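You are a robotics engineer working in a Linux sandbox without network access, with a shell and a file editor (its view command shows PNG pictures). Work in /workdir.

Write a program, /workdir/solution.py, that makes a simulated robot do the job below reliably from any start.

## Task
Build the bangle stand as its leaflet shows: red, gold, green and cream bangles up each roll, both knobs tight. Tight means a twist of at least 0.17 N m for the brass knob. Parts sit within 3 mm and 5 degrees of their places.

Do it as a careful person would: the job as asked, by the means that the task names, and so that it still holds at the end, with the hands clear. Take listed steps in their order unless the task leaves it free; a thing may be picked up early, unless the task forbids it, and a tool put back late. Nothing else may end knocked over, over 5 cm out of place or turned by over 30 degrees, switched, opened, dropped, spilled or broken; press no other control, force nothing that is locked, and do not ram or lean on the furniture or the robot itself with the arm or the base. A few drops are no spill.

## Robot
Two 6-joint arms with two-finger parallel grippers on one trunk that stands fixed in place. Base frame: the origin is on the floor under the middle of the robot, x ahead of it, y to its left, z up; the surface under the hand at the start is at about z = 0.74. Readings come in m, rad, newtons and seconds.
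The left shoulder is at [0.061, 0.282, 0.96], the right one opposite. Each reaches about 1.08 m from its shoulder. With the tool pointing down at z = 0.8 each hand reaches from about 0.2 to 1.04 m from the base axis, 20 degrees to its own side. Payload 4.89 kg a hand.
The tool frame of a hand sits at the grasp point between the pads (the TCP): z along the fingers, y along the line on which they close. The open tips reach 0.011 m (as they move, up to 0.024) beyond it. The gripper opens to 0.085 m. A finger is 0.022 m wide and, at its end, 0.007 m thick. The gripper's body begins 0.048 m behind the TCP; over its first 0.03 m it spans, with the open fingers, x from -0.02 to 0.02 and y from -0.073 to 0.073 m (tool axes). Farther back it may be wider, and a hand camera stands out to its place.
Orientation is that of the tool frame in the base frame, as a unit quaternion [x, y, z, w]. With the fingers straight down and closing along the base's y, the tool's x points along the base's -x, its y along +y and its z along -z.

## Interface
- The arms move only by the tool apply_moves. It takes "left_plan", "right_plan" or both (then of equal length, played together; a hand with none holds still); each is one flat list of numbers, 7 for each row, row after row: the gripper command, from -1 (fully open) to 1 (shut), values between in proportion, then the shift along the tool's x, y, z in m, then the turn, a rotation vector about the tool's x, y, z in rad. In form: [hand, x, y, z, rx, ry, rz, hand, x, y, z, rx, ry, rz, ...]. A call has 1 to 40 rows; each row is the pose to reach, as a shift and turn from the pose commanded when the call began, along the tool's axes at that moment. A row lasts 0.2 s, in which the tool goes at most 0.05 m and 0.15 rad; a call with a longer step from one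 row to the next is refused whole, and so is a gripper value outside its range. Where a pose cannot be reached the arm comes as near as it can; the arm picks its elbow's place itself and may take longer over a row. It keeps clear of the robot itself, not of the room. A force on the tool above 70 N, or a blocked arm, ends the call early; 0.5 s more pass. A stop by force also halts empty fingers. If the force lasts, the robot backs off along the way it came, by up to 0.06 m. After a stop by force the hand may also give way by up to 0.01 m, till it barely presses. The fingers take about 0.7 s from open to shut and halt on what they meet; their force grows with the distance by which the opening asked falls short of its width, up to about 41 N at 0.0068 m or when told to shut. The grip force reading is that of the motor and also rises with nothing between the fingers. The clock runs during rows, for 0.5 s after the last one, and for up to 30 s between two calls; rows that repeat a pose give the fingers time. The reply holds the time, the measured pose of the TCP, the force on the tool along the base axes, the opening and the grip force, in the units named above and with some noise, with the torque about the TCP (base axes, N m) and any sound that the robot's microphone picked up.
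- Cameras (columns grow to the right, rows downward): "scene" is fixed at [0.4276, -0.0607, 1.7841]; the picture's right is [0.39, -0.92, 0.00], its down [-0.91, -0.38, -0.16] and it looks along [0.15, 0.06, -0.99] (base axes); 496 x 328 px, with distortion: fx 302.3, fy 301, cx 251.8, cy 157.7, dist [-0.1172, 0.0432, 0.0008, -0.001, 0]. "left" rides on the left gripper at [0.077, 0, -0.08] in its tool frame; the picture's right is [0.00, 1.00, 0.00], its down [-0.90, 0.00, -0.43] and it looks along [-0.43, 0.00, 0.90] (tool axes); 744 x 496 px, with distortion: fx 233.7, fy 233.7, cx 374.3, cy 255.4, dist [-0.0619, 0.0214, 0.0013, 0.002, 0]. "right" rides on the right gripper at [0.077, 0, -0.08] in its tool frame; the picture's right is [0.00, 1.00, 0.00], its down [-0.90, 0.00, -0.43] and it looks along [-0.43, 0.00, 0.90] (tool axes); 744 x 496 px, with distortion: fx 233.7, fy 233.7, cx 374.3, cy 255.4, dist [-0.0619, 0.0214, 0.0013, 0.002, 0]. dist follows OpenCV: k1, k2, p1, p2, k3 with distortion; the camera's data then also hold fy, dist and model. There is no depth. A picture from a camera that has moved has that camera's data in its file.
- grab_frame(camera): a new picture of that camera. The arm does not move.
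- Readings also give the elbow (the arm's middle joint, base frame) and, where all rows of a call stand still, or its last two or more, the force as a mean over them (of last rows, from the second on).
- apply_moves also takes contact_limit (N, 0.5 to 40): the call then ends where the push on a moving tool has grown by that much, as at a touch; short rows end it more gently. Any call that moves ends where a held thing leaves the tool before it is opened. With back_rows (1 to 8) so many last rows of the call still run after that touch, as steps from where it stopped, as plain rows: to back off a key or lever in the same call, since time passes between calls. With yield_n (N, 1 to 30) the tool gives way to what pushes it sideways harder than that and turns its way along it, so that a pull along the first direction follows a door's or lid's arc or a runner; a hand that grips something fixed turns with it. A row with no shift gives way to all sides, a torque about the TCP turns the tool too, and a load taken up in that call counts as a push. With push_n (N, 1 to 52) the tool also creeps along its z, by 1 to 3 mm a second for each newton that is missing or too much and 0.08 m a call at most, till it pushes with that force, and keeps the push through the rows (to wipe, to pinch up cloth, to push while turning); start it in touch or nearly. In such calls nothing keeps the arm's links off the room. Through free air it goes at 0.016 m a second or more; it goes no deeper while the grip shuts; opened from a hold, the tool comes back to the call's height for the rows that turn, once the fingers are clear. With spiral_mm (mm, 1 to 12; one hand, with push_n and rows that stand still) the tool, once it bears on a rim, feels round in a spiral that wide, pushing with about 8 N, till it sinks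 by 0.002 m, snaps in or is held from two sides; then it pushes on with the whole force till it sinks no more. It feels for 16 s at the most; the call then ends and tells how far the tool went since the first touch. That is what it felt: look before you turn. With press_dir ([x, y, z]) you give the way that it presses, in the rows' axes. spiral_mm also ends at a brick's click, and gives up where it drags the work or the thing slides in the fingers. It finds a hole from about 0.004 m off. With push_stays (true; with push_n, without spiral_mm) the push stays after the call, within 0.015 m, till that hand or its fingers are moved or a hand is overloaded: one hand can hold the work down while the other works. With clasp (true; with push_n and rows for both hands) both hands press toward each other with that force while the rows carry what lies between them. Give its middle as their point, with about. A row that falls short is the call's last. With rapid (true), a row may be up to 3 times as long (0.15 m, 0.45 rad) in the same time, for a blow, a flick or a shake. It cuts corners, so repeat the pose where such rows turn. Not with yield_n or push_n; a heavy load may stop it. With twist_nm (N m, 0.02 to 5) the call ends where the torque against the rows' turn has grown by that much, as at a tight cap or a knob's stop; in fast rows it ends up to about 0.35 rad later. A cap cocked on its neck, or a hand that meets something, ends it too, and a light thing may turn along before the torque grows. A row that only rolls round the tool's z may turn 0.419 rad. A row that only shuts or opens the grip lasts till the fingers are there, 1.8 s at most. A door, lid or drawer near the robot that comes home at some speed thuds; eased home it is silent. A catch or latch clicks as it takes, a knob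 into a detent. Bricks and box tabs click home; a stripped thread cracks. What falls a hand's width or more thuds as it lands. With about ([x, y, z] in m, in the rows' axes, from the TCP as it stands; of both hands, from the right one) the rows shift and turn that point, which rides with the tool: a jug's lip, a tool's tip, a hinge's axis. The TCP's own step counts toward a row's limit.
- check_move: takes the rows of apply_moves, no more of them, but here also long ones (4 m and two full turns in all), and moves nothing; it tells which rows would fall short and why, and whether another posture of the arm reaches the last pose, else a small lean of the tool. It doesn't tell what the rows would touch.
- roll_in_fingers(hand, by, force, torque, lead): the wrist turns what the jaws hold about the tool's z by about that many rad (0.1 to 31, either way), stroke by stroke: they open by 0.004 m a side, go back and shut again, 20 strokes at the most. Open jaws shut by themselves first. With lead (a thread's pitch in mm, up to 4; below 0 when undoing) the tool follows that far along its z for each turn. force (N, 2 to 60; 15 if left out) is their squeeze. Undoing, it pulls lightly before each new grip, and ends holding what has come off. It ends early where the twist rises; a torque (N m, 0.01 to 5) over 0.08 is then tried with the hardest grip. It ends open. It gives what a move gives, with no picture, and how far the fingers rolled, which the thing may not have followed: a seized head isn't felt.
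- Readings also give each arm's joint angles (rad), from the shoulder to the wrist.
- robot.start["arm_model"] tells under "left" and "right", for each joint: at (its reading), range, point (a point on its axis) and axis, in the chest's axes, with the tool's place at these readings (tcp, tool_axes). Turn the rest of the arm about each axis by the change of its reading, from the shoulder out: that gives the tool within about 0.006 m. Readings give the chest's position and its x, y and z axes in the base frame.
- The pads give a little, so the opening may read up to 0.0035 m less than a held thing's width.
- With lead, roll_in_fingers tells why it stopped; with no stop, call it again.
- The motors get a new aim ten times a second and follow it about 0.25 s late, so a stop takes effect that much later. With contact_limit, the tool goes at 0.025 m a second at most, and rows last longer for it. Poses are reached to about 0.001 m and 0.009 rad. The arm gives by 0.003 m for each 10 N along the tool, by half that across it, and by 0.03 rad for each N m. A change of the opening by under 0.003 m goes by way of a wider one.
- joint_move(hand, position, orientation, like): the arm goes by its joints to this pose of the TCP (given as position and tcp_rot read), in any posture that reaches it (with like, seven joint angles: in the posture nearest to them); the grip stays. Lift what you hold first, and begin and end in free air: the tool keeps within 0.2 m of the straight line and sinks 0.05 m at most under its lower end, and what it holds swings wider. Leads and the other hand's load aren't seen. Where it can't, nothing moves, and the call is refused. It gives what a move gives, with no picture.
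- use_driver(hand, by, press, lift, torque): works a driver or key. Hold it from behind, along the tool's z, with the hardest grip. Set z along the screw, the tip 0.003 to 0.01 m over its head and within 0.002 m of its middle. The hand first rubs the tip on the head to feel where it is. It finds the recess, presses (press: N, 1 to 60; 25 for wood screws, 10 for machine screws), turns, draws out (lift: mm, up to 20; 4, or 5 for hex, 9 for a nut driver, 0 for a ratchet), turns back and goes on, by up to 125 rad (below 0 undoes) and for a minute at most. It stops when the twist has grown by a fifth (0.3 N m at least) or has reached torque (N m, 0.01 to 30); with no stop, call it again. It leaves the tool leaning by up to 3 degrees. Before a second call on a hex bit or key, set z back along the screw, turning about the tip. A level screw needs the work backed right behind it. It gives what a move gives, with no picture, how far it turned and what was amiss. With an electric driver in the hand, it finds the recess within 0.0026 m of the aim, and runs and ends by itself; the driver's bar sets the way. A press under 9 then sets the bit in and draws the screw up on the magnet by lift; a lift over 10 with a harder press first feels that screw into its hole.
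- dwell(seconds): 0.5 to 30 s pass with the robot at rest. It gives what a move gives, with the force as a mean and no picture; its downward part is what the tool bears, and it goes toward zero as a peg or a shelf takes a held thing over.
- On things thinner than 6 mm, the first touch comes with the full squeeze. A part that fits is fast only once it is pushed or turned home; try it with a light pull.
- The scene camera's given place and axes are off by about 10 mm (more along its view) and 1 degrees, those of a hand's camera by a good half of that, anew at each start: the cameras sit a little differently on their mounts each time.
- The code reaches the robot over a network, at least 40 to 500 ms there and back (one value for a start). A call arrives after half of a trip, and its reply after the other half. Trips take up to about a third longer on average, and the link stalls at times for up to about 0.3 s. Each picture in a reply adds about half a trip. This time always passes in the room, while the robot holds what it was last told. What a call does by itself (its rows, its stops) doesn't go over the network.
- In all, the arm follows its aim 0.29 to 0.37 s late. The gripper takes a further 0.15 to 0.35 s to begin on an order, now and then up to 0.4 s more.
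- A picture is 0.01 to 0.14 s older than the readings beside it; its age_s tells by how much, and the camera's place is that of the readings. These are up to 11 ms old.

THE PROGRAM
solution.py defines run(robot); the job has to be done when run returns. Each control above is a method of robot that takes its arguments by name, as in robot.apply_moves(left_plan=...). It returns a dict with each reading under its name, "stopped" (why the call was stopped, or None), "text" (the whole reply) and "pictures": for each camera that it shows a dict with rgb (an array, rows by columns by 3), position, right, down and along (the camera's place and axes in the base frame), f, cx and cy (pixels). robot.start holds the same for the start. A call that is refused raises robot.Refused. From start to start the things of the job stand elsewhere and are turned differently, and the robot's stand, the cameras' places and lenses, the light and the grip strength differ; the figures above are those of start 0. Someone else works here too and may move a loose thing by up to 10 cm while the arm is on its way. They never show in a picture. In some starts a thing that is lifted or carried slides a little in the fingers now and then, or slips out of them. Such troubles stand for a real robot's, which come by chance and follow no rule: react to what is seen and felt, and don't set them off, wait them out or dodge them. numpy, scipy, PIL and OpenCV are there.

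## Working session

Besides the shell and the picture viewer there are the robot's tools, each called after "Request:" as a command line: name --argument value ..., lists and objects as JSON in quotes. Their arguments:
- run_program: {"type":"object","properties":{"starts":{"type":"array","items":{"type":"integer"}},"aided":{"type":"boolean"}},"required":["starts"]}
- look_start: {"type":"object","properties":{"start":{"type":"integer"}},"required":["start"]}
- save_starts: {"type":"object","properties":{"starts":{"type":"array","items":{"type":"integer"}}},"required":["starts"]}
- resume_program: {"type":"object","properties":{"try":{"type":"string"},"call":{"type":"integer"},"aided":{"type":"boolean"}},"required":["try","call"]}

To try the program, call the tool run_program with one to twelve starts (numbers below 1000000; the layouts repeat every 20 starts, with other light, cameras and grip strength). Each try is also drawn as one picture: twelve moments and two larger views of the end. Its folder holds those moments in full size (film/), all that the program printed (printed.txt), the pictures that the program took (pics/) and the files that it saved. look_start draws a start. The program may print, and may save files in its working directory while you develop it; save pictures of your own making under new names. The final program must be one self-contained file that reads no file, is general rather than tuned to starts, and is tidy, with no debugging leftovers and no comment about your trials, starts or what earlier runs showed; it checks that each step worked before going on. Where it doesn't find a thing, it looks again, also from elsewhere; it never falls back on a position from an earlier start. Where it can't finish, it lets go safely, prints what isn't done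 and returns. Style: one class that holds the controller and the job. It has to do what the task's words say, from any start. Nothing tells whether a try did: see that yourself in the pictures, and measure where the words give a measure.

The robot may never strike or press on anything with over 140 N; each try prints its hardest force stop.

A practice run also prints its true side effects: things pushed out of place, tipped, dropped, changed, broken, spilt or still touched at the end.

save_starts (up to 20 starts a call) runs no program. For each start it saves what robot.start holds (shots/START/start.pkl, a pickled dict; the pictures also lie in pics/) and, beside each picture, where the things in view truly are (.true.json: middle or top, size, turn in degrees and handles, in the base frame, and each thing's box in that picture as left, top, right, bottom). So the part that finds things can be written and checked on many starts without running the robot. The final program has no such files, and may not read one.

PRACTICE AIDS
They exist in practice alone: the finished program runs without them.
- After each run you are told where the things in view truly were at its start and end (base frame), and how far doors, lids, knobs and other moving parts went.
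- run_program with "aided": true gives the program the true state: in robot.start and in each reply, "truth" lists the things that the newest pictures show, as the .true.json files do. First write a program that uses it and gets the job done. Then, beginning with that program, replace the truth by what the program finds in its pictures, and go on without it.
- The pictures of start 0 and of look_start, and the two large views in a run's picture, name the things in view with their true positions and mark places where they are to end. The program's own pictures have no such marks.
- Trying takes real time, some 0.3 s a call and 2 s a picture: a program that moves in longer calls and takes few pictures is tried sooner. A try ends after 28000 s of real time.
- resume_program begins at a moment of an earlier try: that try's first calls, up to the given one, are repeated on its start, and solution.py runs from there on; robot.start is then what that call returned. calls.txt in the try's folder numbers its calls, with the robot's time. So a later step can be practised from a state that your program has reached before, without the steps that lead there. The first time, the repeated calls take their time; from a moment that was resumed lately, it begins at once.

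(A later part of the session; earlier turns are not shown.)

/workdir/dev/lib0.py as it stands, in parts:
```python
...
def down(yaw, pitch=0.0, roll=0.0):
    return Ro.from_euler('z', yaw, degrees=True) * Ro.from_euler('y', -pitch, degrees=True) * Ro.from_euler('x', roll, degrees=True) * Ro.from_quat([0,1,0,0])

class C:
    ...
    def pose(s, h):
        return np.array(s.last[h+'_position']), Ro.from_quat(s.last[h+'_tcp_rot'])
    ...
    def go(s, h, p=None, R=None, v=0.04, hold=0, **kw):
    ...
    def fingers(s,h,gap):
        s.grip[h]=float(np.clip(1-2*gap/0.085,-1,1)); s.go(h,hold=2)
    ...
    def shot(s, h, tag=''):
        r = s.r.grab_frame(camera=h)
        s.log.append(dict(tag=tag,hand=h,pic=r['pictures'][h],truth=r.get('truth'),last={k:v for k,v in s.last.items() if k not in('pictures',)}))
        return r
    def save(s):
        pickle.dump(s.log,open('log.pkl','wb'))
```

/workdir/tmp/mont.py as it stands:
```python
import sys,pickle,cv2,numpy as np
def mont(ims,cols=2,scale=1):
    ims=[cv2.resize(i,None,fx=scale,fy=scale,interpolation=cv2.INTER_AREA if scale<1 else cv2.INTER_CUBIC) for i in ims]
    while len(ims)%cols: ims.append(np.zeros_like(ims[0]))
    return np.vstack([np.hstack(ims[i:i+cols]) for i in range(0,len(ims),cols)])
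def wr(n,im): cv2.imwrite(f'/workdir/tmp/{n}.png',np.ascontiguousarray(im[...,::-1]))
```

View /workdir/tmp/a.png

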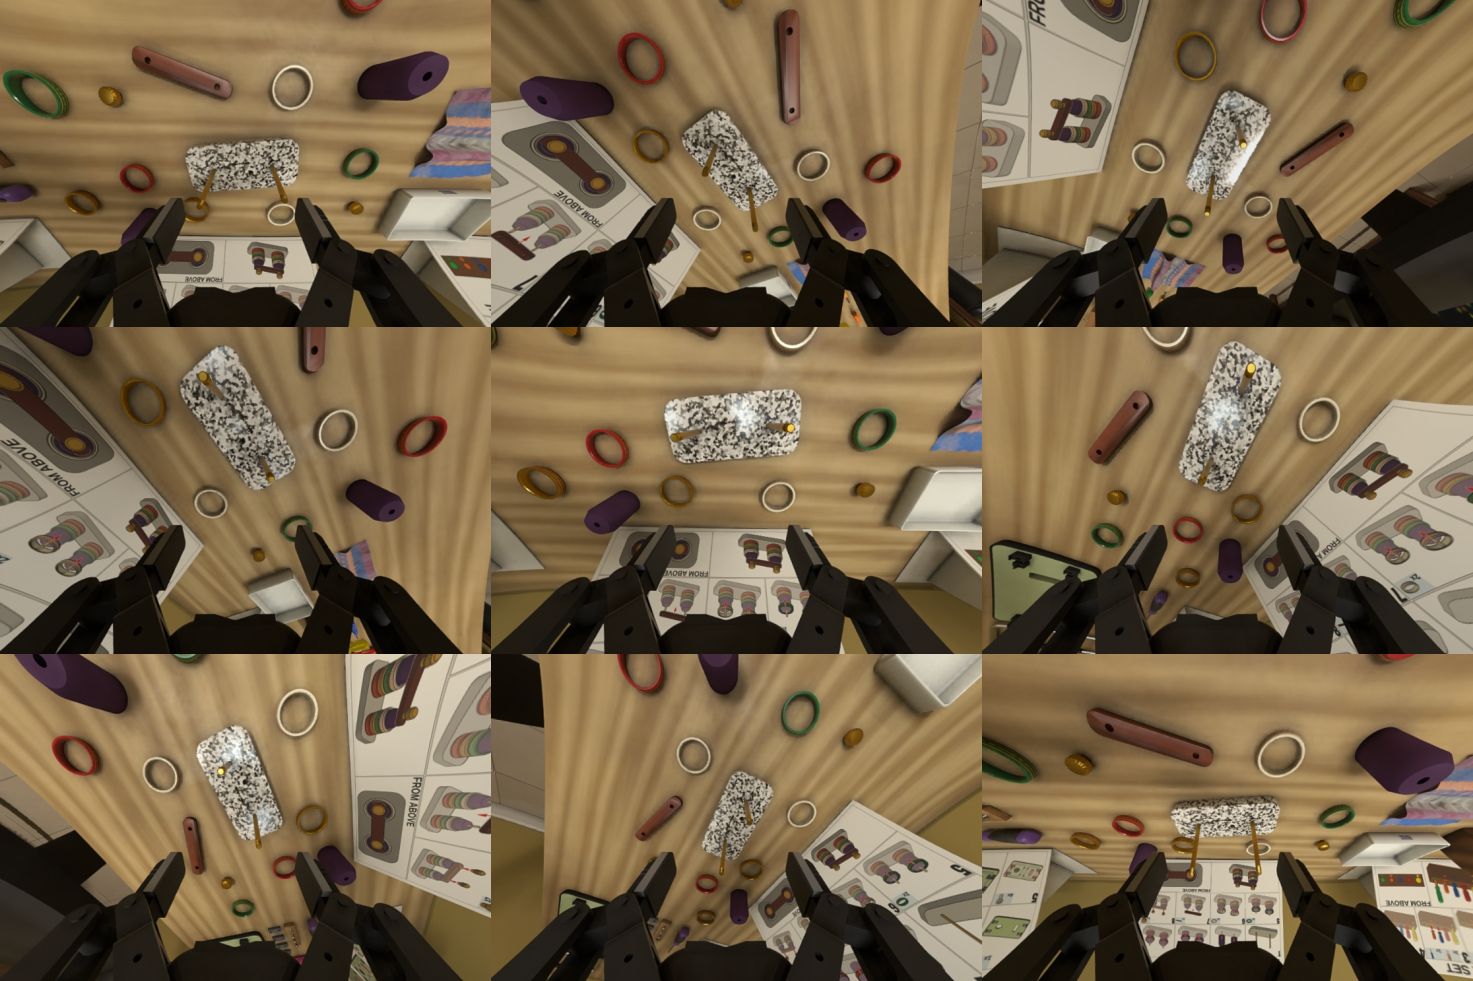

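View /workdir/tmp/b.png

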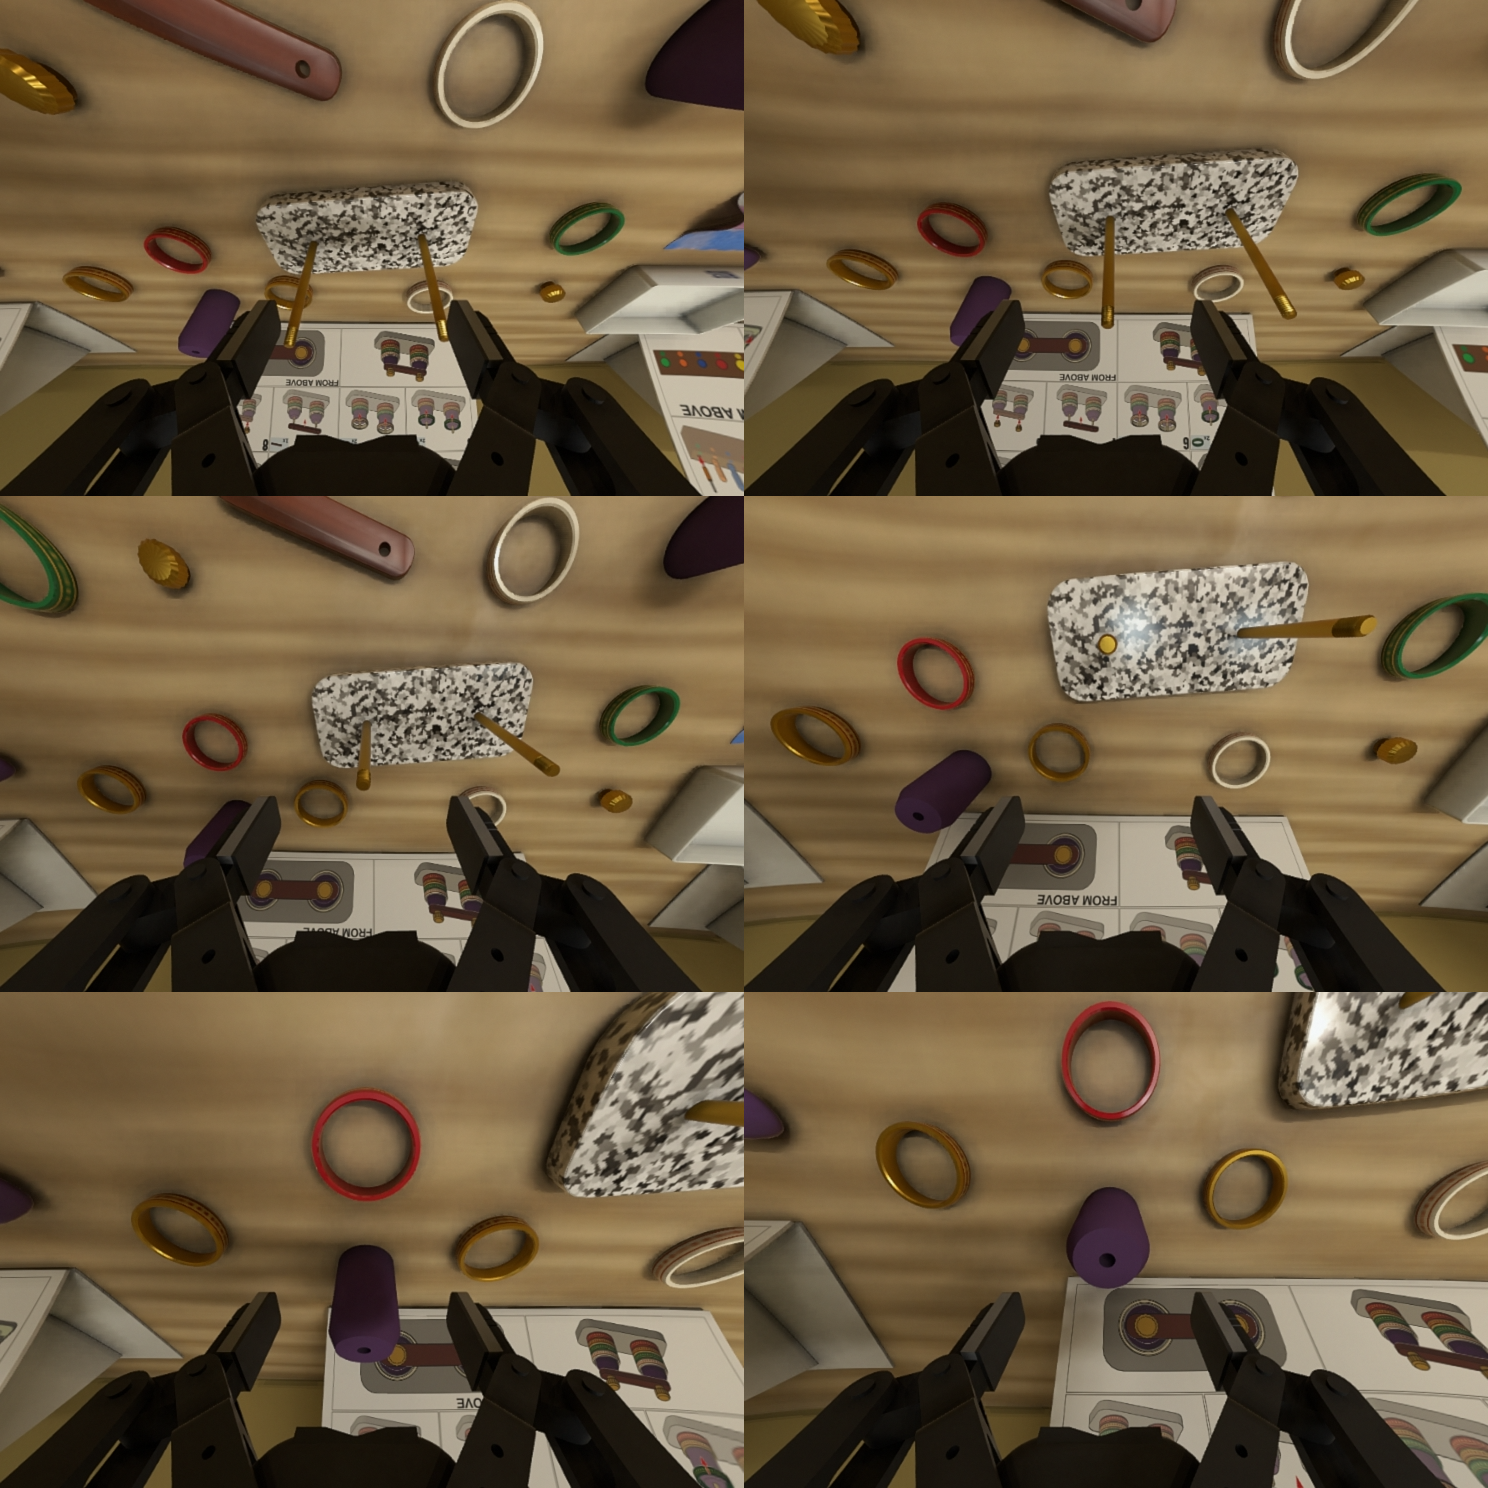

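```bash
cd /workdir; cat > tmp/cal0.py <<'E'
import sys; sys.path.insert(0,'tmp')
from mont import *
from scipy.spatial.transform import Rotation as Ro
from scipy.optimize import least_squares
L=pickle.load(open('runs/004_start0/log.pkl','rb'))
def given(p):
    R=np.array([p['right'],p['down'],p['along']]).T
    return np.array(p['position']),Ro.from_matrix(R).as_matrix()
for l in L[:12]:
    t,R=given(l['pic']); T=Ro.from_quat(l['last']['right_tcp_rot']); p=np.array(l['last']['right_position'])
    print(np.round(T.inv().apply(t-p)*1000,2), np.round((T.inv()*Ro.from_matrix(R)).as_euler('xyz',degrees=True),2), l['pic']['age_s'])
def proj(p,P,x):
    t,R=given(p); t=t+R@x[3:6]; R=R@Ro.from_rotvec(x[:3]).as_matrix()
    q=(P-t)@R; a=q[...,0]/q[...,2]; b=q[...,1]/q[...,2]; r2=a*a+b*b
    k1,k2,p1,p2,_=p['dist']; k1=k1+x[9]; k2=k2+x[10]
    g=1+k1*r2+k2*r2*r2
    return np.stack([(p['f']+x[6])*(a*g+2*p1*a*b+p2*(r2+2*a*a))+p['cx']+x[7],(p['fy']+x[6])*(b*g+p1*(r2+2*b*b)+2*p2*a*b)+p['cy']+x[8]],-1)
c=np.array([0.681,0.056]); yaw=np.radians(-85); u=np.array([np.cos(yaw),np.sin(yaw)]); v=np.array([-u[1],u[0]])
res=0.0005
def grid(z):
    a,b=np.meshgrid(np.arange(-0.125,0.125,res),np.arange(-0.07,0.07,res))
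    xy=c+a[...,None]*u+b[...,None]*v
    return np.dstack([xy,np.full(a.shape,z)])
def ortho(p,x,z):
    m=proj(p,grid(z),x).astype(np.float32)
    return cv2.remap(p['rgb'],m[...,0],m[...,1],cv2.INTER_CUBIC),m
x=np.zeros(11); z=0.758
ids=list(range(14))
for it in range(3):
    O=[ortho(L[i]['pic'],x,z) for i in ids]
    G=[cv2.cvtColor(o[0],cv2.COLOR_RGB2GRAY).astype(np.float32) for o in O]
    G=[cv2.GaussianBlur(g,(0,0),1.2)-cv2.GaussianBlur(g,(0,0),8) for g in G]
    ref=4; obs=[]; n=0; S=30 if it==0 else 8; w=20
    for cy in range(80,201,30):
        for cx in range(90,411,30):
            T=G[ref][cy-w:cy+w+1,cx-w:cx+w+1]
            for k in range(len(ids)):
                r=cv2.matchTemplate(G[k][cy-w-S:cy+w+S+1,cx-w-S:cx+w+S+1],T,cv2.TM_CCOEFF_NORMED)
                _,mx,_,(j,i)=cv2.minMaxLoc(r)
                if mx<0.75 or min(i,j)==0 or max(i,j)==2*S: continue
                dx=j-S+0.5*(r[i,j-1]-r[i,j+1])/(r[i,j-1]-2*r[i,j]+r[i,j+1]); dy=i-S+0.5*(r[i-1,j]-r[i+1,j])/(r[i-1,j]-2*r[i,j]+r[i+1,j])
                px=cv2.getRectSubPix(O[k][1][...,0].copy(),(1,1),(cx+dx,cy+dy))[0,0],cv2.getRectSubPix(O[k][1][...,1].copy(),(1,1),(cx+dx,cy+dy))[0,0]
                obs.append((k,n,*px))
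            n+=1
    obs=np.array(obs); K=obs[:,0].astype(int); N=obs[:,1].astype(int)
    P0=np.array([grid(z)[cy,cx,:2] for cy in range(80,201,30) for cx in range(90,411,30)])
    for free in ([6] if it<2 else [11,6]):
        def f(y):
            xx=np.zeros(11); xx[:free]=y[:free]; P=np.c_[y[12:].reshape(-1,2),np.full(n,y[11])]
            r=np.zeros((len(obs),2))
            for k in range(len(ids)):
                m=K==k; r[m]=proj(L[ids[k]]['pic'],P[N[m]],xx)-obs[m,2:]
            return r.ravel()
        s=least_squares(f,np.r_[x,z,P0.ravel()],loss='soft_l1',f_scale=0.3,x_scale='jac')
        x=np.zeros(11); x[:free]=s.x[:free]; z=s.x[11]; r=s.fun.reshape(-1,2)
        print(it,free,len(obs),'rot deg',np.degrees(x[:3]).round(3),'t mm',(x[3:6]*1000).round(2),'intr',x[6:].round(4),'z',round(z,5),'rms',r.std().round(3))
    print([(int((K==k).sum()),r[K==k].mean(0).round(2).tolist()) for k in range(len(ids))])
np.save('tmp/x0.npy',x)
wr('a',mont([o[0] for o in O[:12]],3))
E
python3 tmp/cal0.py
```

```text
[ 75.4   0.5 -81.2] [-2.551e+01 -7.000e-02  9.005e+01] 0.051
[ 75.34  -1.06 -81.25] [-25.39  -0.1   90.09] 0.038
[ 77.39  -1.67 -81.14] [-2.538e+01 -2.000e-02  9.005e+01] 0.032
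[ 75.6   -1.05 -81.14] [-25.44  -0.12  90.04] 0.039
[ 75.26   0.46 -81.05] [-2.549e+01 -5.000e-02  9.008e+01] 0.033
[ 76.62   1.37 -81.41] [-2.559e+01 -1.000e-02  9.002e+01] 0.05
[ 78.04   1.32 -81.43] [-2.556e+01  1.000e-02  8.997e+01] 0.033
[ 76.8    1.98 -81.34] [-2.554e+01 -4.000e-02  9.011e+01] 0.05
[ 75.06   0.56 -80.27] [-2.559e+01 -9.000e-02  9.006e+01] 0.041
[ 75.45   0.74 -81.69] [-2.552e+01 -3.000e-02  9.012e+01] 0.033
[ 75.06   0.51 -80.5 ] [-2.546e+01 -7.000e-02  9.001e+01] 0.051
[ 75.28   0.51 -80.48] [-2.557e+01 -7.000e-02  8.998e+01] 0.039
0 6 673 rot deg [-0.329  0.924 -0.107] t mm [ 3.69  0.52 -0.52] intr [0. 0. 0. 0. 0.] z 0.76303 rms 0.091
[(46, [0.04, 0.09]), (48, [0.14, 0.04]), (40, [0.09, 0.19]), (53, [-0.03, -0.06]), (55, [-0.04, -0.07]), (52, [0.14, -0.05]), (46, [0.01, -0.1]), (48, [-0.03, -0.05]), (45, [-0.04, 0.03]), (50, [-0.02, 0.01]), (47, [-0.05, 0.01]), (47, [0.02, -0.02]), (48, [-0.09, -0.04]), (48, [-0.07, 0.11])]
1 6 666 rot deg [-0.329  0.932 -0.106] t mm [ 3.65  0.53 -0.54] intr [0. 0. 0. 0. 0.] z 0.76304 rms 0.086
[(45, [0.05, 0.09]), (48, [0.11, 0.03]), (40, [0.08, 0.19]), (53, [-0.02, -0.07]), (55, [-0.04, -0.07]), (51, [0.14, -0.06]), (45, [0.0, -0.09]), (49, [-0.03, -0.03]), (44, [-0.02, 0.03]), (50, [-0.02, 0.01]), (44, [-0.04, 0.01]), (46, [0.02, -0.02]), (47, [-0.09, -0.05]), (49, [-0.07, 0.11])]
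2 11 666 rot deg [-0.315  0.764 -0.103] t mm [ 3.57  0.51 -0.3 ] intr [-3.200e-01 -7.777e-01 -1.138e-01 -9.000e-04  2.000e-04] z 0.76309 rms 0.077
2 6 666 rot deg [-0.33   0.931 -0.107] t mm [ 3.66  0.52 -0.54] intr [0. 0. 0. 0. 0.] z 0.76304 rms 0.086
[(45, [0.05, 0.09]), (48, [0.12, 0.03]), (40, [0.08, 0.19]), (53, [-0.02, -0.07]), (55, [-0.04, -0.07]), (51, [0.14, -0.06]), (45, [0.0, -0.09]), (49, [-0.03, -0.03]), (44, [-0.02, 0.03]), (50, [-0.02, 0.01]), (44, [-0.04, 0.01]), (46, [0.02, -0.02]), (47, [-0.09, -0.05]), (49, [-0.07, 0.11])]
```

View /workdir/tmp/a.png

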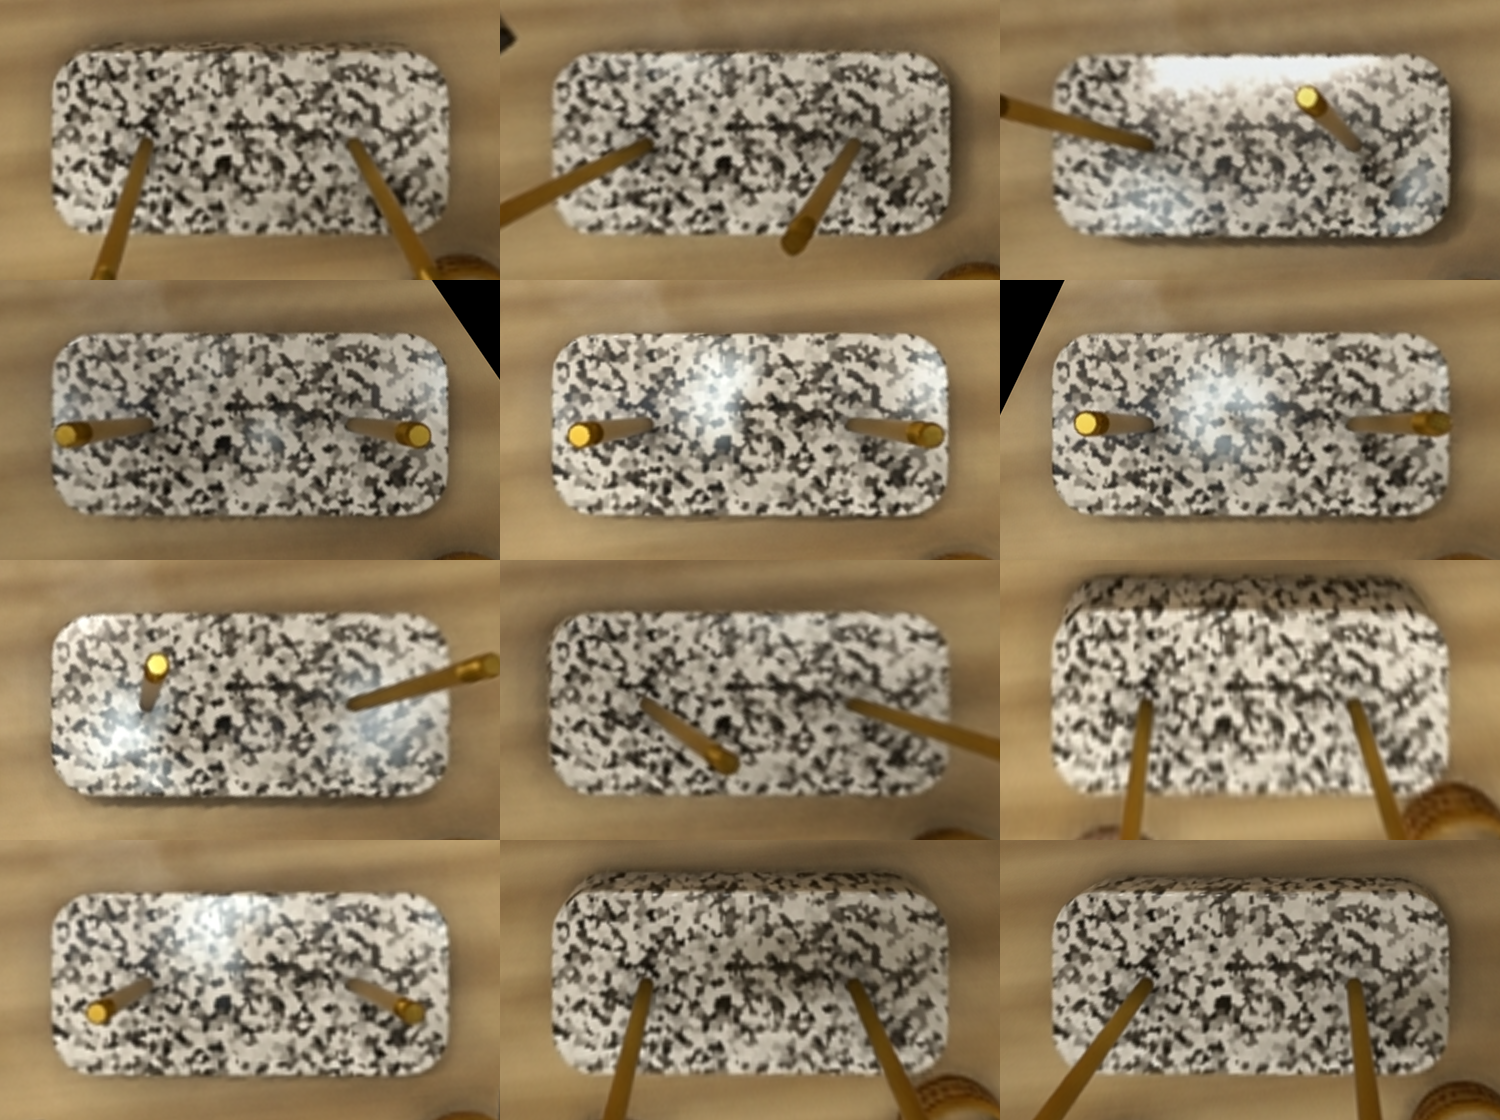

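```bash
cd /workdir; cat > tmp/g0.py <<'E'
import sys; sys.path.insert(0,'tmp')
from mont import *
from scipy.spatial.transform import Rotation as Ro
np.set_printoptions(suppress=True,linewidth=200)
for s in range(20):
    st=pickle.load(open(f'shots/{s}/start.pkl','rb')); o=[]
    for h in ['left','right']:
        p=st['pictures'][h]; T=Ro.from_quat(st[h+'_tcp_rot']); R=Ro.from_matrix(np.array([p['right'],p['down'],p['along']]).T)
        o+=[np.round((p['position']-st[h+'_position']-T.apply([0.077,0,-0.08]))*1000,1),np.round((T.inv()*R).as_euler('xyz',degrees=True),2), np.round((np.array(st['arm_model'][h]['tcp'])+[0,0,.96]-st[h+'_position'])*1000,1)]
    print(s,*o,p['cx'],p['cy'],p['dist'][:2],st['pictures']['left']['cx'])
L=pickle.load(open('runs/004_start0/log.pkl','rb'))
wr('b',mont([L[i]['pic']['rgb'][150:400,200:550] for i in [16,17,18,19,20,23]],2,2.1))
E
python3 tmp/g0.py
```

```text
0 [-0.4  0.4 -1.1] [-25.5   -0.1   90.06] [ 0.1 -0.2 -0.1] [1.8 0.4 0.9] [-25.53  -0.11  90.06] [ 0.   0.  -0.1] 374.3 255.4 [-0.0619  0.0214] 374.3
1 [-0.8  0.2 -1.1] [-25.48   0.02  90.03] [0. 0. 0.] [1.3 1.4 1.3] [-25.46   0.06  90.01] [0.  0.1 0. ] 374.3 255.4 [-0.0619  0.0214] 374.3
2 [-0.2 -0.5 -1.2] [-25.42  -0.02  90.03] [0.1 0.1 0. ] [-1.2  1.4  1.4] [-25.43   0.    90.04] [-0.1  0.   0.1] 374.3 255.4 [-0.0619  0.0214] 374.3
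3 [-0.6  0.  -0.7] [-25.42  -0.03  89.94] [0.  0.  0.2] [0.7 1.5 1.1] [-25.42  -0.02  89.97] [-0.1  0.3 -0.2] 374.3 255.4 [-0.0619  0.0214] 374.3
4 [ 0.5 -0.6 -0.7] [-25.42  -0.02  90.03] [0.1 0.  0.1] [ 0.1 -0.1 -2. ] [-25.42   0.02  90.06] [ 0.  -0.1 -0.1] 374.3 255.4 [-0.0619  0.0214] 374.3
5 [ 1.   0.4 -0.9] [-25.56  -0.03  90.03] [ 0.1 -0.2  0.1] [ 0.4 -1.5  1.3] [-25.58  -0.07  89.93] [ 0.1 -0.1  0. ] 374.3 255.4 [-0.0619  0.0214] 374.3
6 [ 0.7 -0.2 -1. ] [-25.49   0.08  89.97] [0. 0. 0.] [-0.7 -1.3  1. ] [-25.51   0.08  89.98] [ 0.   0.  -0.1] 374.3 255.4 [-0.0619  0.0214] 374.3
7 [-0.5 -0.4 -0.8] [-25.52  -0.1   89.94] [-0.1 -0.1  0. ] [-0.   1.6  0.7] [-25.5   -0.08  89.93] [ 0.   0.1 -0.1] 374.3 255.4 [-0.0619  0.0214] 374.3
8 [-1.   0.6 -1. ] [-25.46  -0.01  90.05] [ 0.  -0.1  0. ] [1.4 1.3 1.3] [-25.45   0.    89.98] [-0.2 -0.2 -0.1] 374.3 255.4 [-0.0619  0.0214] 374.3
9 [ 0.7 -0.4 -0.8] [-25.52   0.08  89.94] [0.1 0.  0. ] [-0.9 -0.8  1. ] [-25.54   0.07  89.93] [ 0.1 -0.1  0. ] 374.3 255.4 [-0.0619  0.0214] 374.3
10 [ 0.7 -0.1 -0.5] [-25.56  -0.09  90.07] [ 0.  -0.1  0.1] [-0.3 -1.   0.8] [-25.57  -0.05  90.1 ] [ 0.   0.2 -0.1] 374.3 255.4 [-0.0619  0.0214] 374.3
11 [ 0.5 -0.1 -0.7] [-25.5    0.07  89.99] [ 0.  -0.3  0.2] [-0.9 -1.4  1. ] [-25.49   0.07  89.9 ] [-0.2 -0.1 -0. ] 374.3 255.4 [-0.0619  0.0214] 374.3
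12 [-0.5  0.3 -0.5] [-25.49   0.02  90.  ] [-0.1  0.   0.1] [-0.4  1.2  0.2] [-25.49   0.03  90.01] [0.1 0.1 0.1] 374.3 255.4 [-0.0619  0.0214] 374.3
13 [-0.5 -0.2 -1.1] [-25.56  -0.06  90.03] [ 0.1  0.  -0.1] [0.  1.6 1.4] [-25.58  -0.06  90.  ] [ 0.  -0.1  0. ] 374.3 255.4 [-0.0619  0.0214] 374.3
14 [ 0.4  0.4 -0.8] [-25.49  -0.04  90.07] [ 0.  -0.1 -0.1] [ 0.8 -1.3  0.9] [-25.47  -0.03  90.1 ] [ 0.2 -0.1  0.1] 374.3 255.4 [-0.0619  0.0214] 374.3
15 [ 0.3 -0.7 -0.8] [-25.54  -0.13  90.04] [ 0.1 -0.1  0. ] [-1.1  0.3  0.9] [-25.54  -0.1   90.08] [0.1 0.1 0.1] 374.3 255.4 [-0.0619  0.0214] 374.3
16 [ 0.2 -0.8 -1.2] [-25.44   0.08  89.95] [-0.1 -0.1 -0.1] [-1.8  0.2  1. ] [-25.47   0.05  90.04] [-0.2 -0.3  0. ] 374.3 255.4 [-0.0619  0.0214] 374.3
17 [ 0.7 -0.2 -0.6] [-25.52   0.02  90.04] [0. 0. 0.] [-0.8 -0.9  0.9] [-25.55   0.02  90.05] [ 0.  -0.2 -0.2] 374.3 255.4 [-0.0619  0.0214] 374.3
18 [-0.1  0.5 -0.9] [-25.47  -0.01  90.02] [0.  0.  0.1] [1.8 0.  0.9] [-25.46  -0.    90.02] [ 0.2  0.1 -0.1] 374.3 255.4 [-0.0619  0.0214] 374.3
19 [-0.5 -0.5 -0.9] [-25.51   0.05  89.95] [0.2 0.  0.1] [-0.6  1.6  1.1] [-25.47   0.06  89.94] [ 0.2  0.  -0.1] 374.3 255.4 [-0.0619  0.0214] 374.3
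```

View /workdir/tmp/b.png

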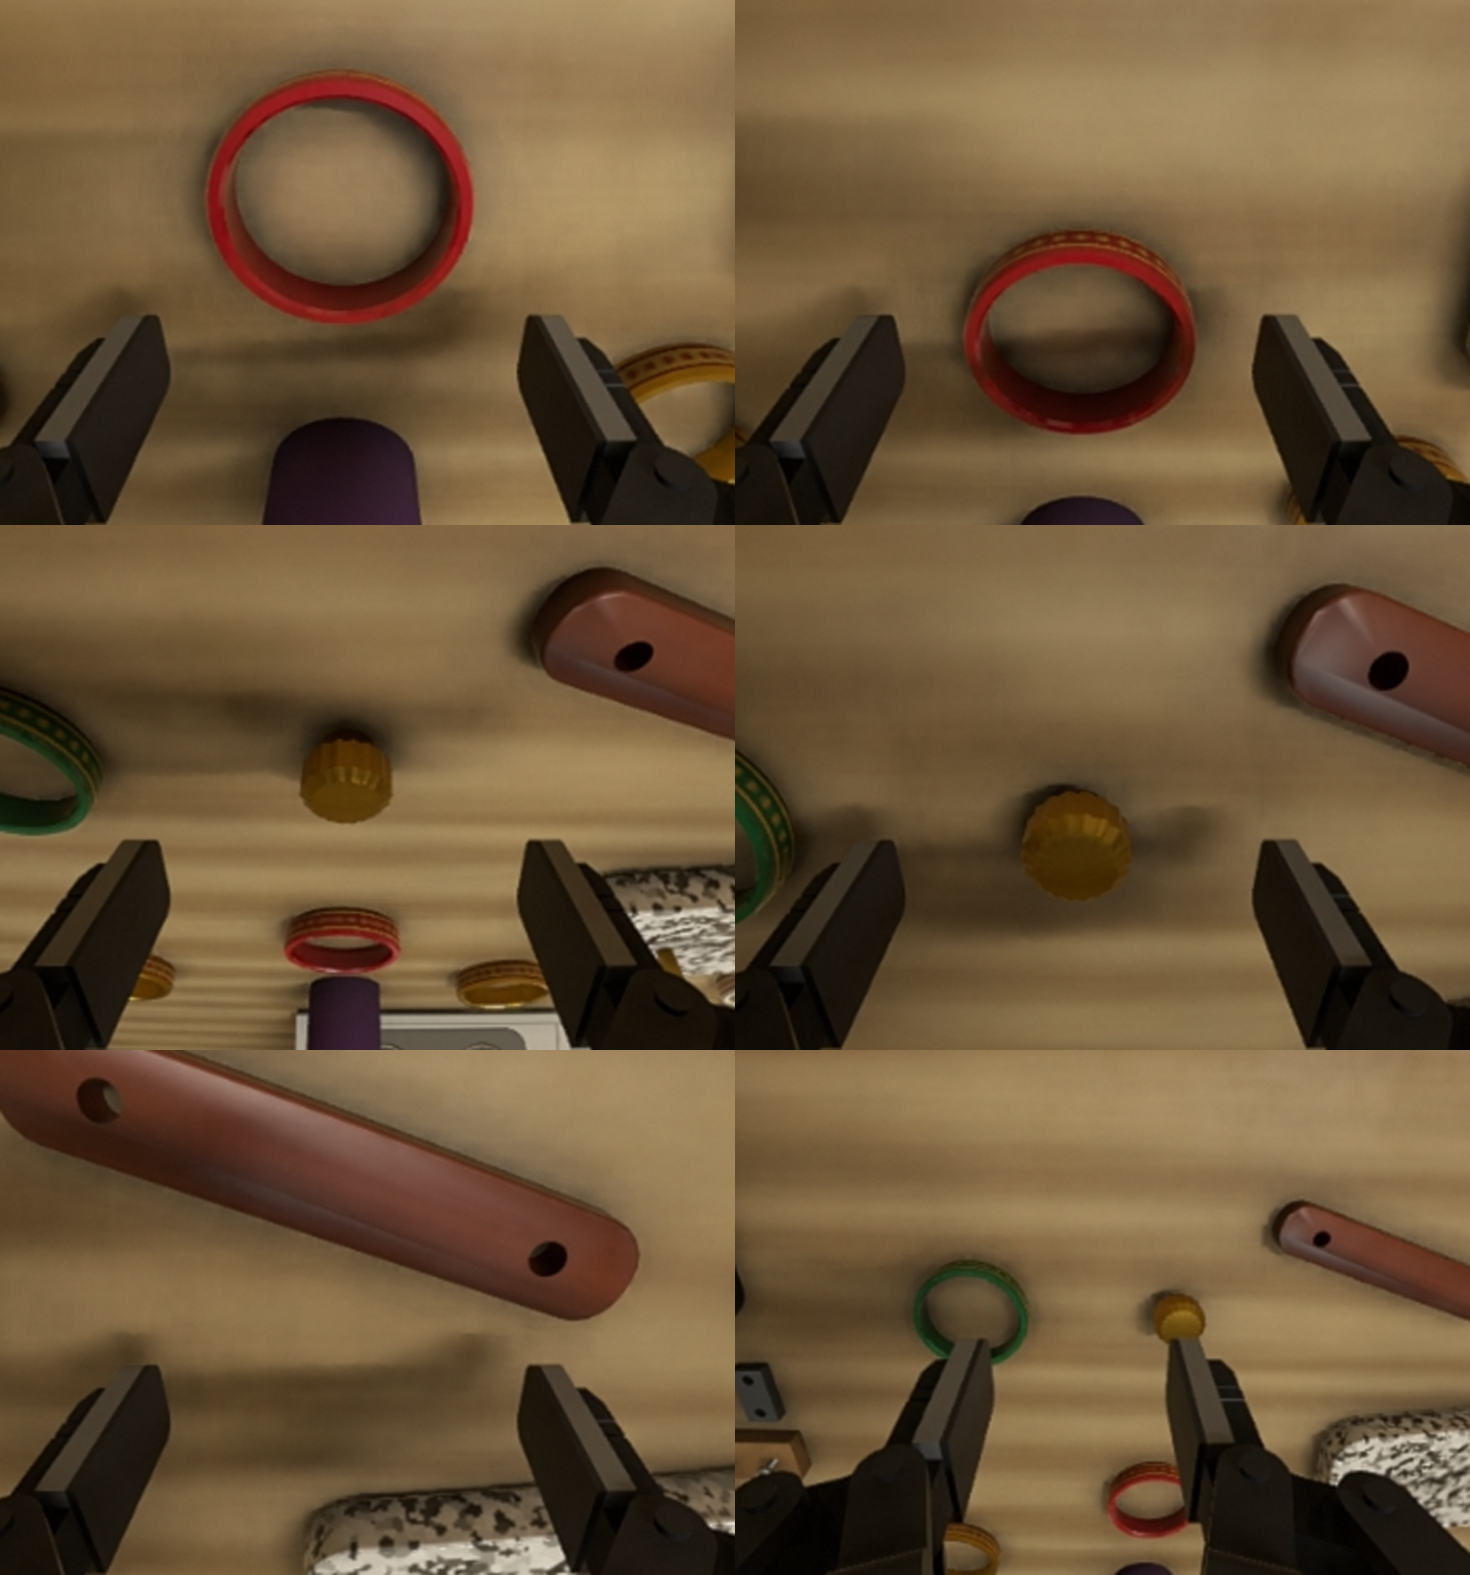

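```bash
cd /workdir; cat > tmp/geo.py <<'E'
import sys; sys.path.insert(0,'/workdir/tmp')
from mont import *
from scipy.spatial.transform import Rotation as Ro
np.set_printoptions(suppress=True,linewidth=200)
def given(p):
    R=np.array([p['right'],p['down'],p['along']]).T
    return np.array(p['position']),Ro.from_matrix(R).as_matrix()
def campose(p,x,off):
    t,R=given(p); t=t-off+R@x[3:6]; R=R@Ro.from_rotvec(x[:3]).as_matrix(); return t,R
def proj(p,P,x,off):
    t,R=campose(p,x,off)
    q=(P-t)@R; a=q[...,0]/q[...,2]; b=q[...,1]/q[...,2]; r2=a*a+b*b
    k1,k2,p1,p2,_=p['dist']
    g=1+k1*r2+k2*r2*r2
    return np.stack([(p['f'])*(a*g+2*p1*a*b+p2*(r2+2*a*a))+p['cx'],(p['fy'])*(b*g+p1*(r2+2*b*b)+2*p2*a*b)+p['cy']],-1)
def plane(p,x,off,o,u,v,ru,rv,res=0.0001,step=0.005):
    a,b=np.meshgrid(np.arange(-ru,ru,res),np.arange(-rv,rv,res))
    m=proj(p,np.array(o)+a[...,None]*np.array(u)+b[...,None]*np.array(v),x,off).astype(np.float32)
    im=cv2.remap(p['rgb'],m[...,0],m[...,1],cv2.INTER_CUBIC)
    im=(255*(im/255.)**0.7).astype(np.uint8)
    if step:
      for i in range(-40,41):
        for j in range(-40,41):
            cv2.circle(im,(int(round((ru+i*step)/res)),int(round((rv+j*step)/res))),2 if (i==0 or j==0) else 1,(0,255,255),-1)
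    return im
def side(p,x,off,o,ru,rv,res=0.0001):
    t,R=campose(p,x,off); d=np.array(o)-t; d[2]=0; d/=np.linalg.norm(d)
    return plane(p,x,off,o,[d[1],-d[0],0],[0,0,-1],ru,rv,res)
E
python3 - <<'E'
import sys; sys.path.insert(0,'/workdir/tmp')
from geo import *
L=pickle.load(open('/workdir/runs/004_start0/log.pkl','rb')); x=np.load('/workdir/tmp/x0.npy'); off=np.array([1.75,0.45,1.0])/1000
X,Y=[1,0,0],[0,1,0]
P=lambda i:L[i]['pic']
u=np.array([np.cos(np.radians(-85)),np.sin(np.radians(-85)),0]); B=np.array([.681,.056,0])
a=[plane(P(16),x,off,[.712,-.156,.754],Y,X,.035,.035,.00014),
plane(P(15),x,off,[.816,-.157,.818],Y,X,.035,.035,.00014),
plane(P(19),x,off,[.561,-.15,.762],Y,X,.035,.035,.00014),
side(P(18),x,off,[.561,-.15,.75],.035,.035,.00014),
side(P(11),x,off,B+.052*u+[0,0,.85],.035,.035,.00014),
side(P(14),x,off,[.816,-.157,.80],.035,.035,.00014)]
wr('a',mont(a,3))
w=np.array([np.cos(np.radians(-110)),np.sin(np.radians(-110)),0])
b=[plane(P(20),x,off,[.533,-.031,.752],w,[-w[1],w[0],0],.08,.02,.00011),plane(P(13),x,off,B+[0,0,.864],u,[-u[1],u[0],0],.08,.02,.00011),plane(P(4),x,off,B+[0,0,.864],u,[-u[1],u[0],0],.08,.02,.00011)]
wr('b',mont(b,1))
E
```

```text
(no output)
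```

View /workdir/tmp/a.png

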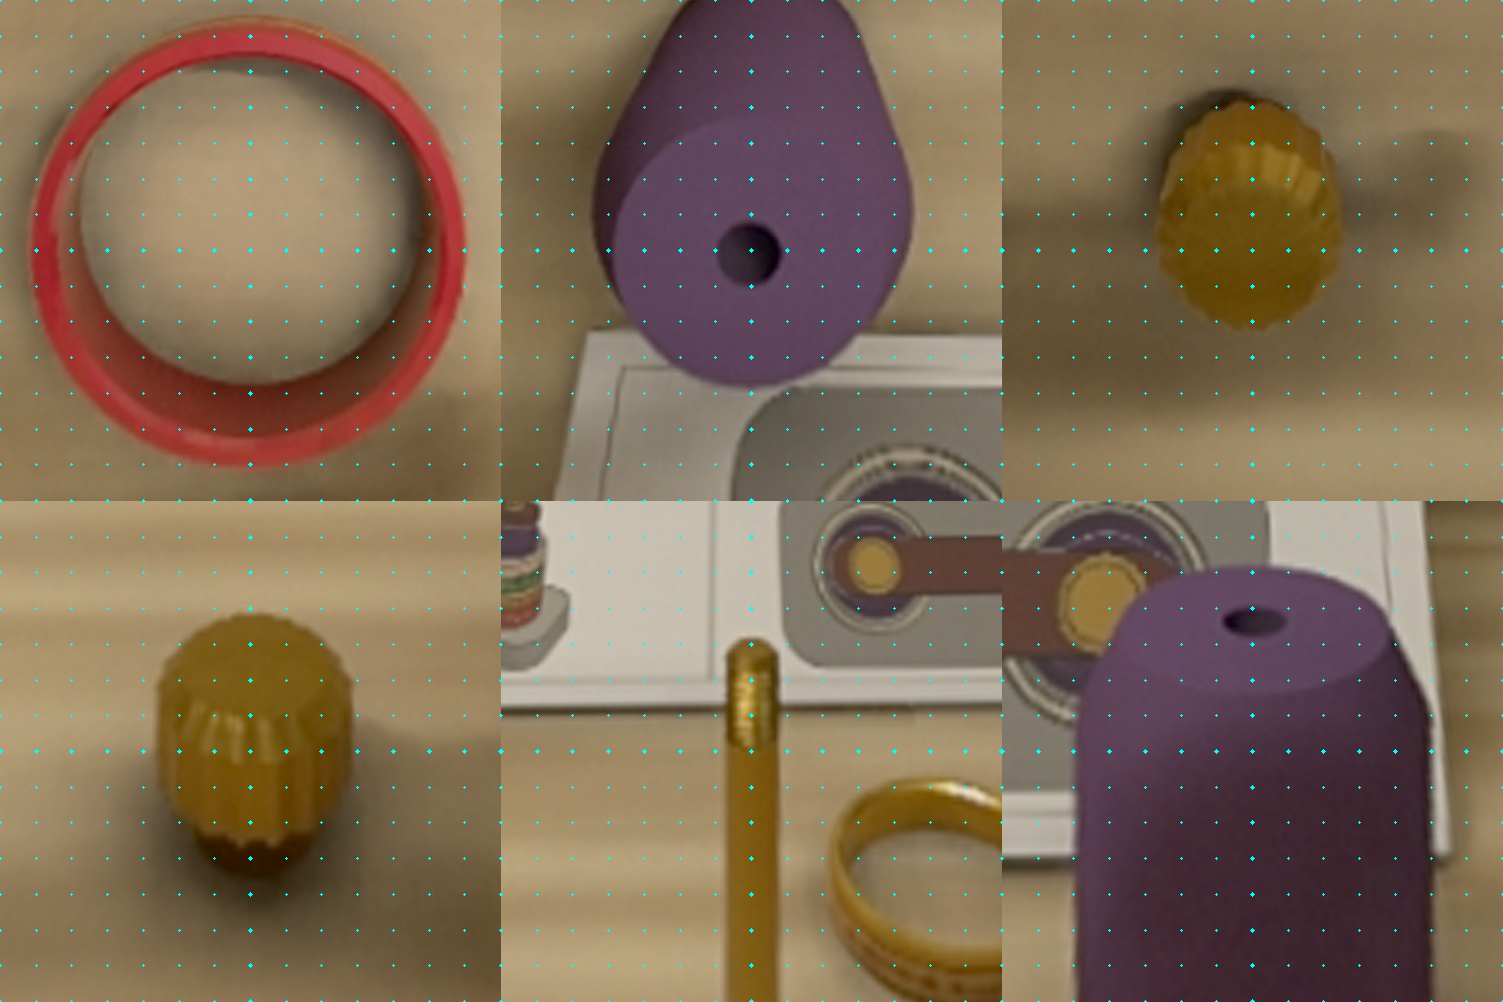

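View /workdir/tmp/b.png

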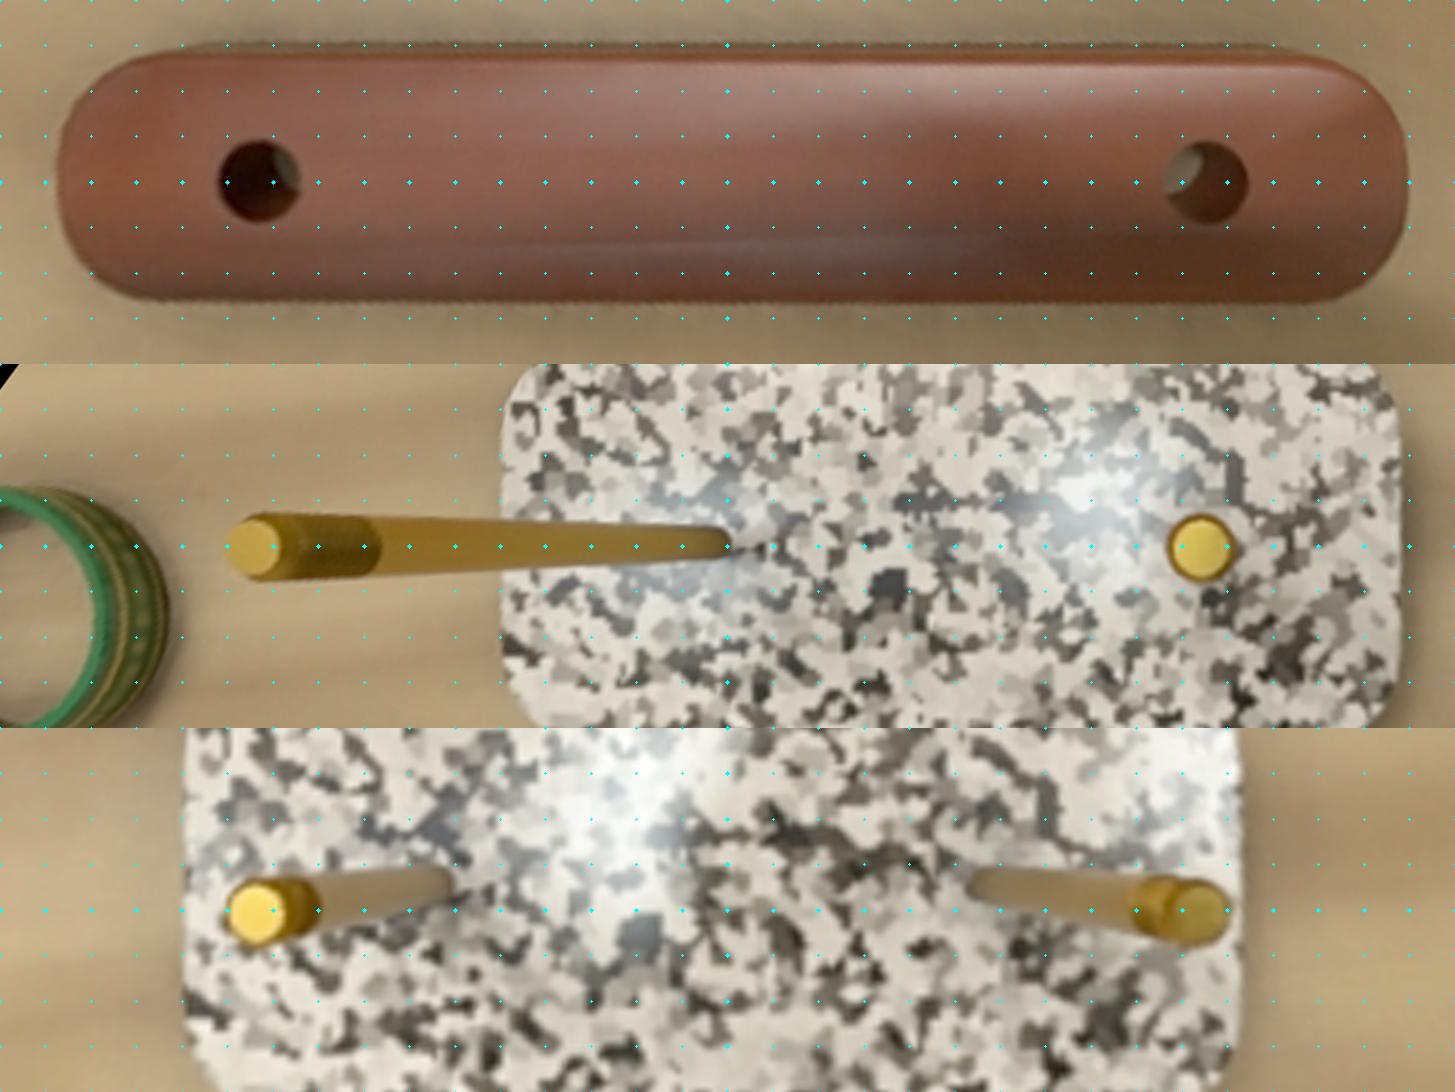

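```bash
cd /workdir; cat > dev/e3.py <<'E'
class D(C):
    def servo(s,h,p,R,tol=0.00025,n=4):
        p=np.array(p,float)
        for i in range(n):
            pm,Rm=s.pose(h)
            e=p-pm; er=(R*Rm.inv()).as_rotvec()
            if np.linalg.norm(e)<tol and np.linalg.norm(er)<0.004: break
            pc,Rc=s.cmd[h]
            s.go(h,pc+e,Ro.from_rotvec(er)*Rc if np.linalg.norm(er)>0.003 else Rc,hold=1)
            print('    servo resid',np.round((s.pose(h)[0]-p)*1000,1))
    def rel(s,h,d,**kw):
        s.go(h,s.cmd[h][0]+np.array(d),**kw)
def run(robot):
    c = D(robot)
    B=np.array([0.6812,0.056]); u=np.array([np.cos(np.radians(-85)),np.sin(np.radians(-85))])
    rod={'right':B+0.052*u,'left':B-0.052*u}
    park={'right':[0.55,-0.33,0.97],'left':[0.55,0.38,0.97]}
    def pick(h,xy,z,w,gap,yaw=0,tag=''):
        R=down(yaw); c.grip[h]=1-2*min(0.085,w+0.022)/0.085
        c.go(h,[*xy,0.97],R); c.go(h,[*xy,z+0.04],R); c.servo(h,[*xy,z+0.04],R,0.0004); c.shot(h,'pre'+tag)
        c.rel(h,[0,0,-0.04],v=0.02); c.fingers(h,gap); c.shot(h,'grip'+tag)
        c.go(h,[*xy,0.97],R); c.shot(h,'held'+tag)
    for h,xy in [('right',(0.8165,-0.1572)),('left',(0.539,0.264))]:
        pick(h,xy,0.802,0.049,0.044,tag='roll')
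        c.go(h,[*rod[h],0.97]); c.go(h,[*rod[h],0.932]); c.servo(h,[*rod[h],0.932],down(0)); c.shot(h,'over')
        c.rel(h,[0,0,-0.112],v=0.005,contact_limit=5); c.shot(h,'seated')
        c.fingers(h,0.065); c.rel(h,[0,0,0.14]); c.shot(h,'after'); c.go(h,park[h])
    bang=[('left','left',(0.429,0.21)),('right','right',(0.712,-0.1562)),('right','right',(0.774,-0.299)),('right','left',(0.792,-0.05)),('left','left',(0.679,0.283)),('right','right',(0.562,-0.263)),('left','left',(0.552,0.131)),('left','right',(0.8,0.14))]
    for i,(h,r,xy) in enumerate(bang):
        pick(h,xy,0.763,0.061,0.057,tag='bangle')
        c.go(h,[*rod[r],0.97]); c.go(h,[*rod[r],0.87]); c.servo(h,[*rod[r],0.87],down(0)); c.shot(h,'over')
        c.rel(h,[0,0,-0.06],v=0.005,contact_limit=4); c.shot(h,'seated')
        c.rel(h,[0,0,0.001])
        c.fingers(h,0.072); c.rel(h,[0,0,0.1]); r=c.shot(h,'after'); c.go(h,park[h])
        print([ (t['centre'],t['tilt']) for t in r['truth'] if t['name']=='bangle' and t['centre'][2]>0.75])
    c.save()
E
cat dev/lib0.py dev/e3.py > solution.py
```

```text
(no output)
```

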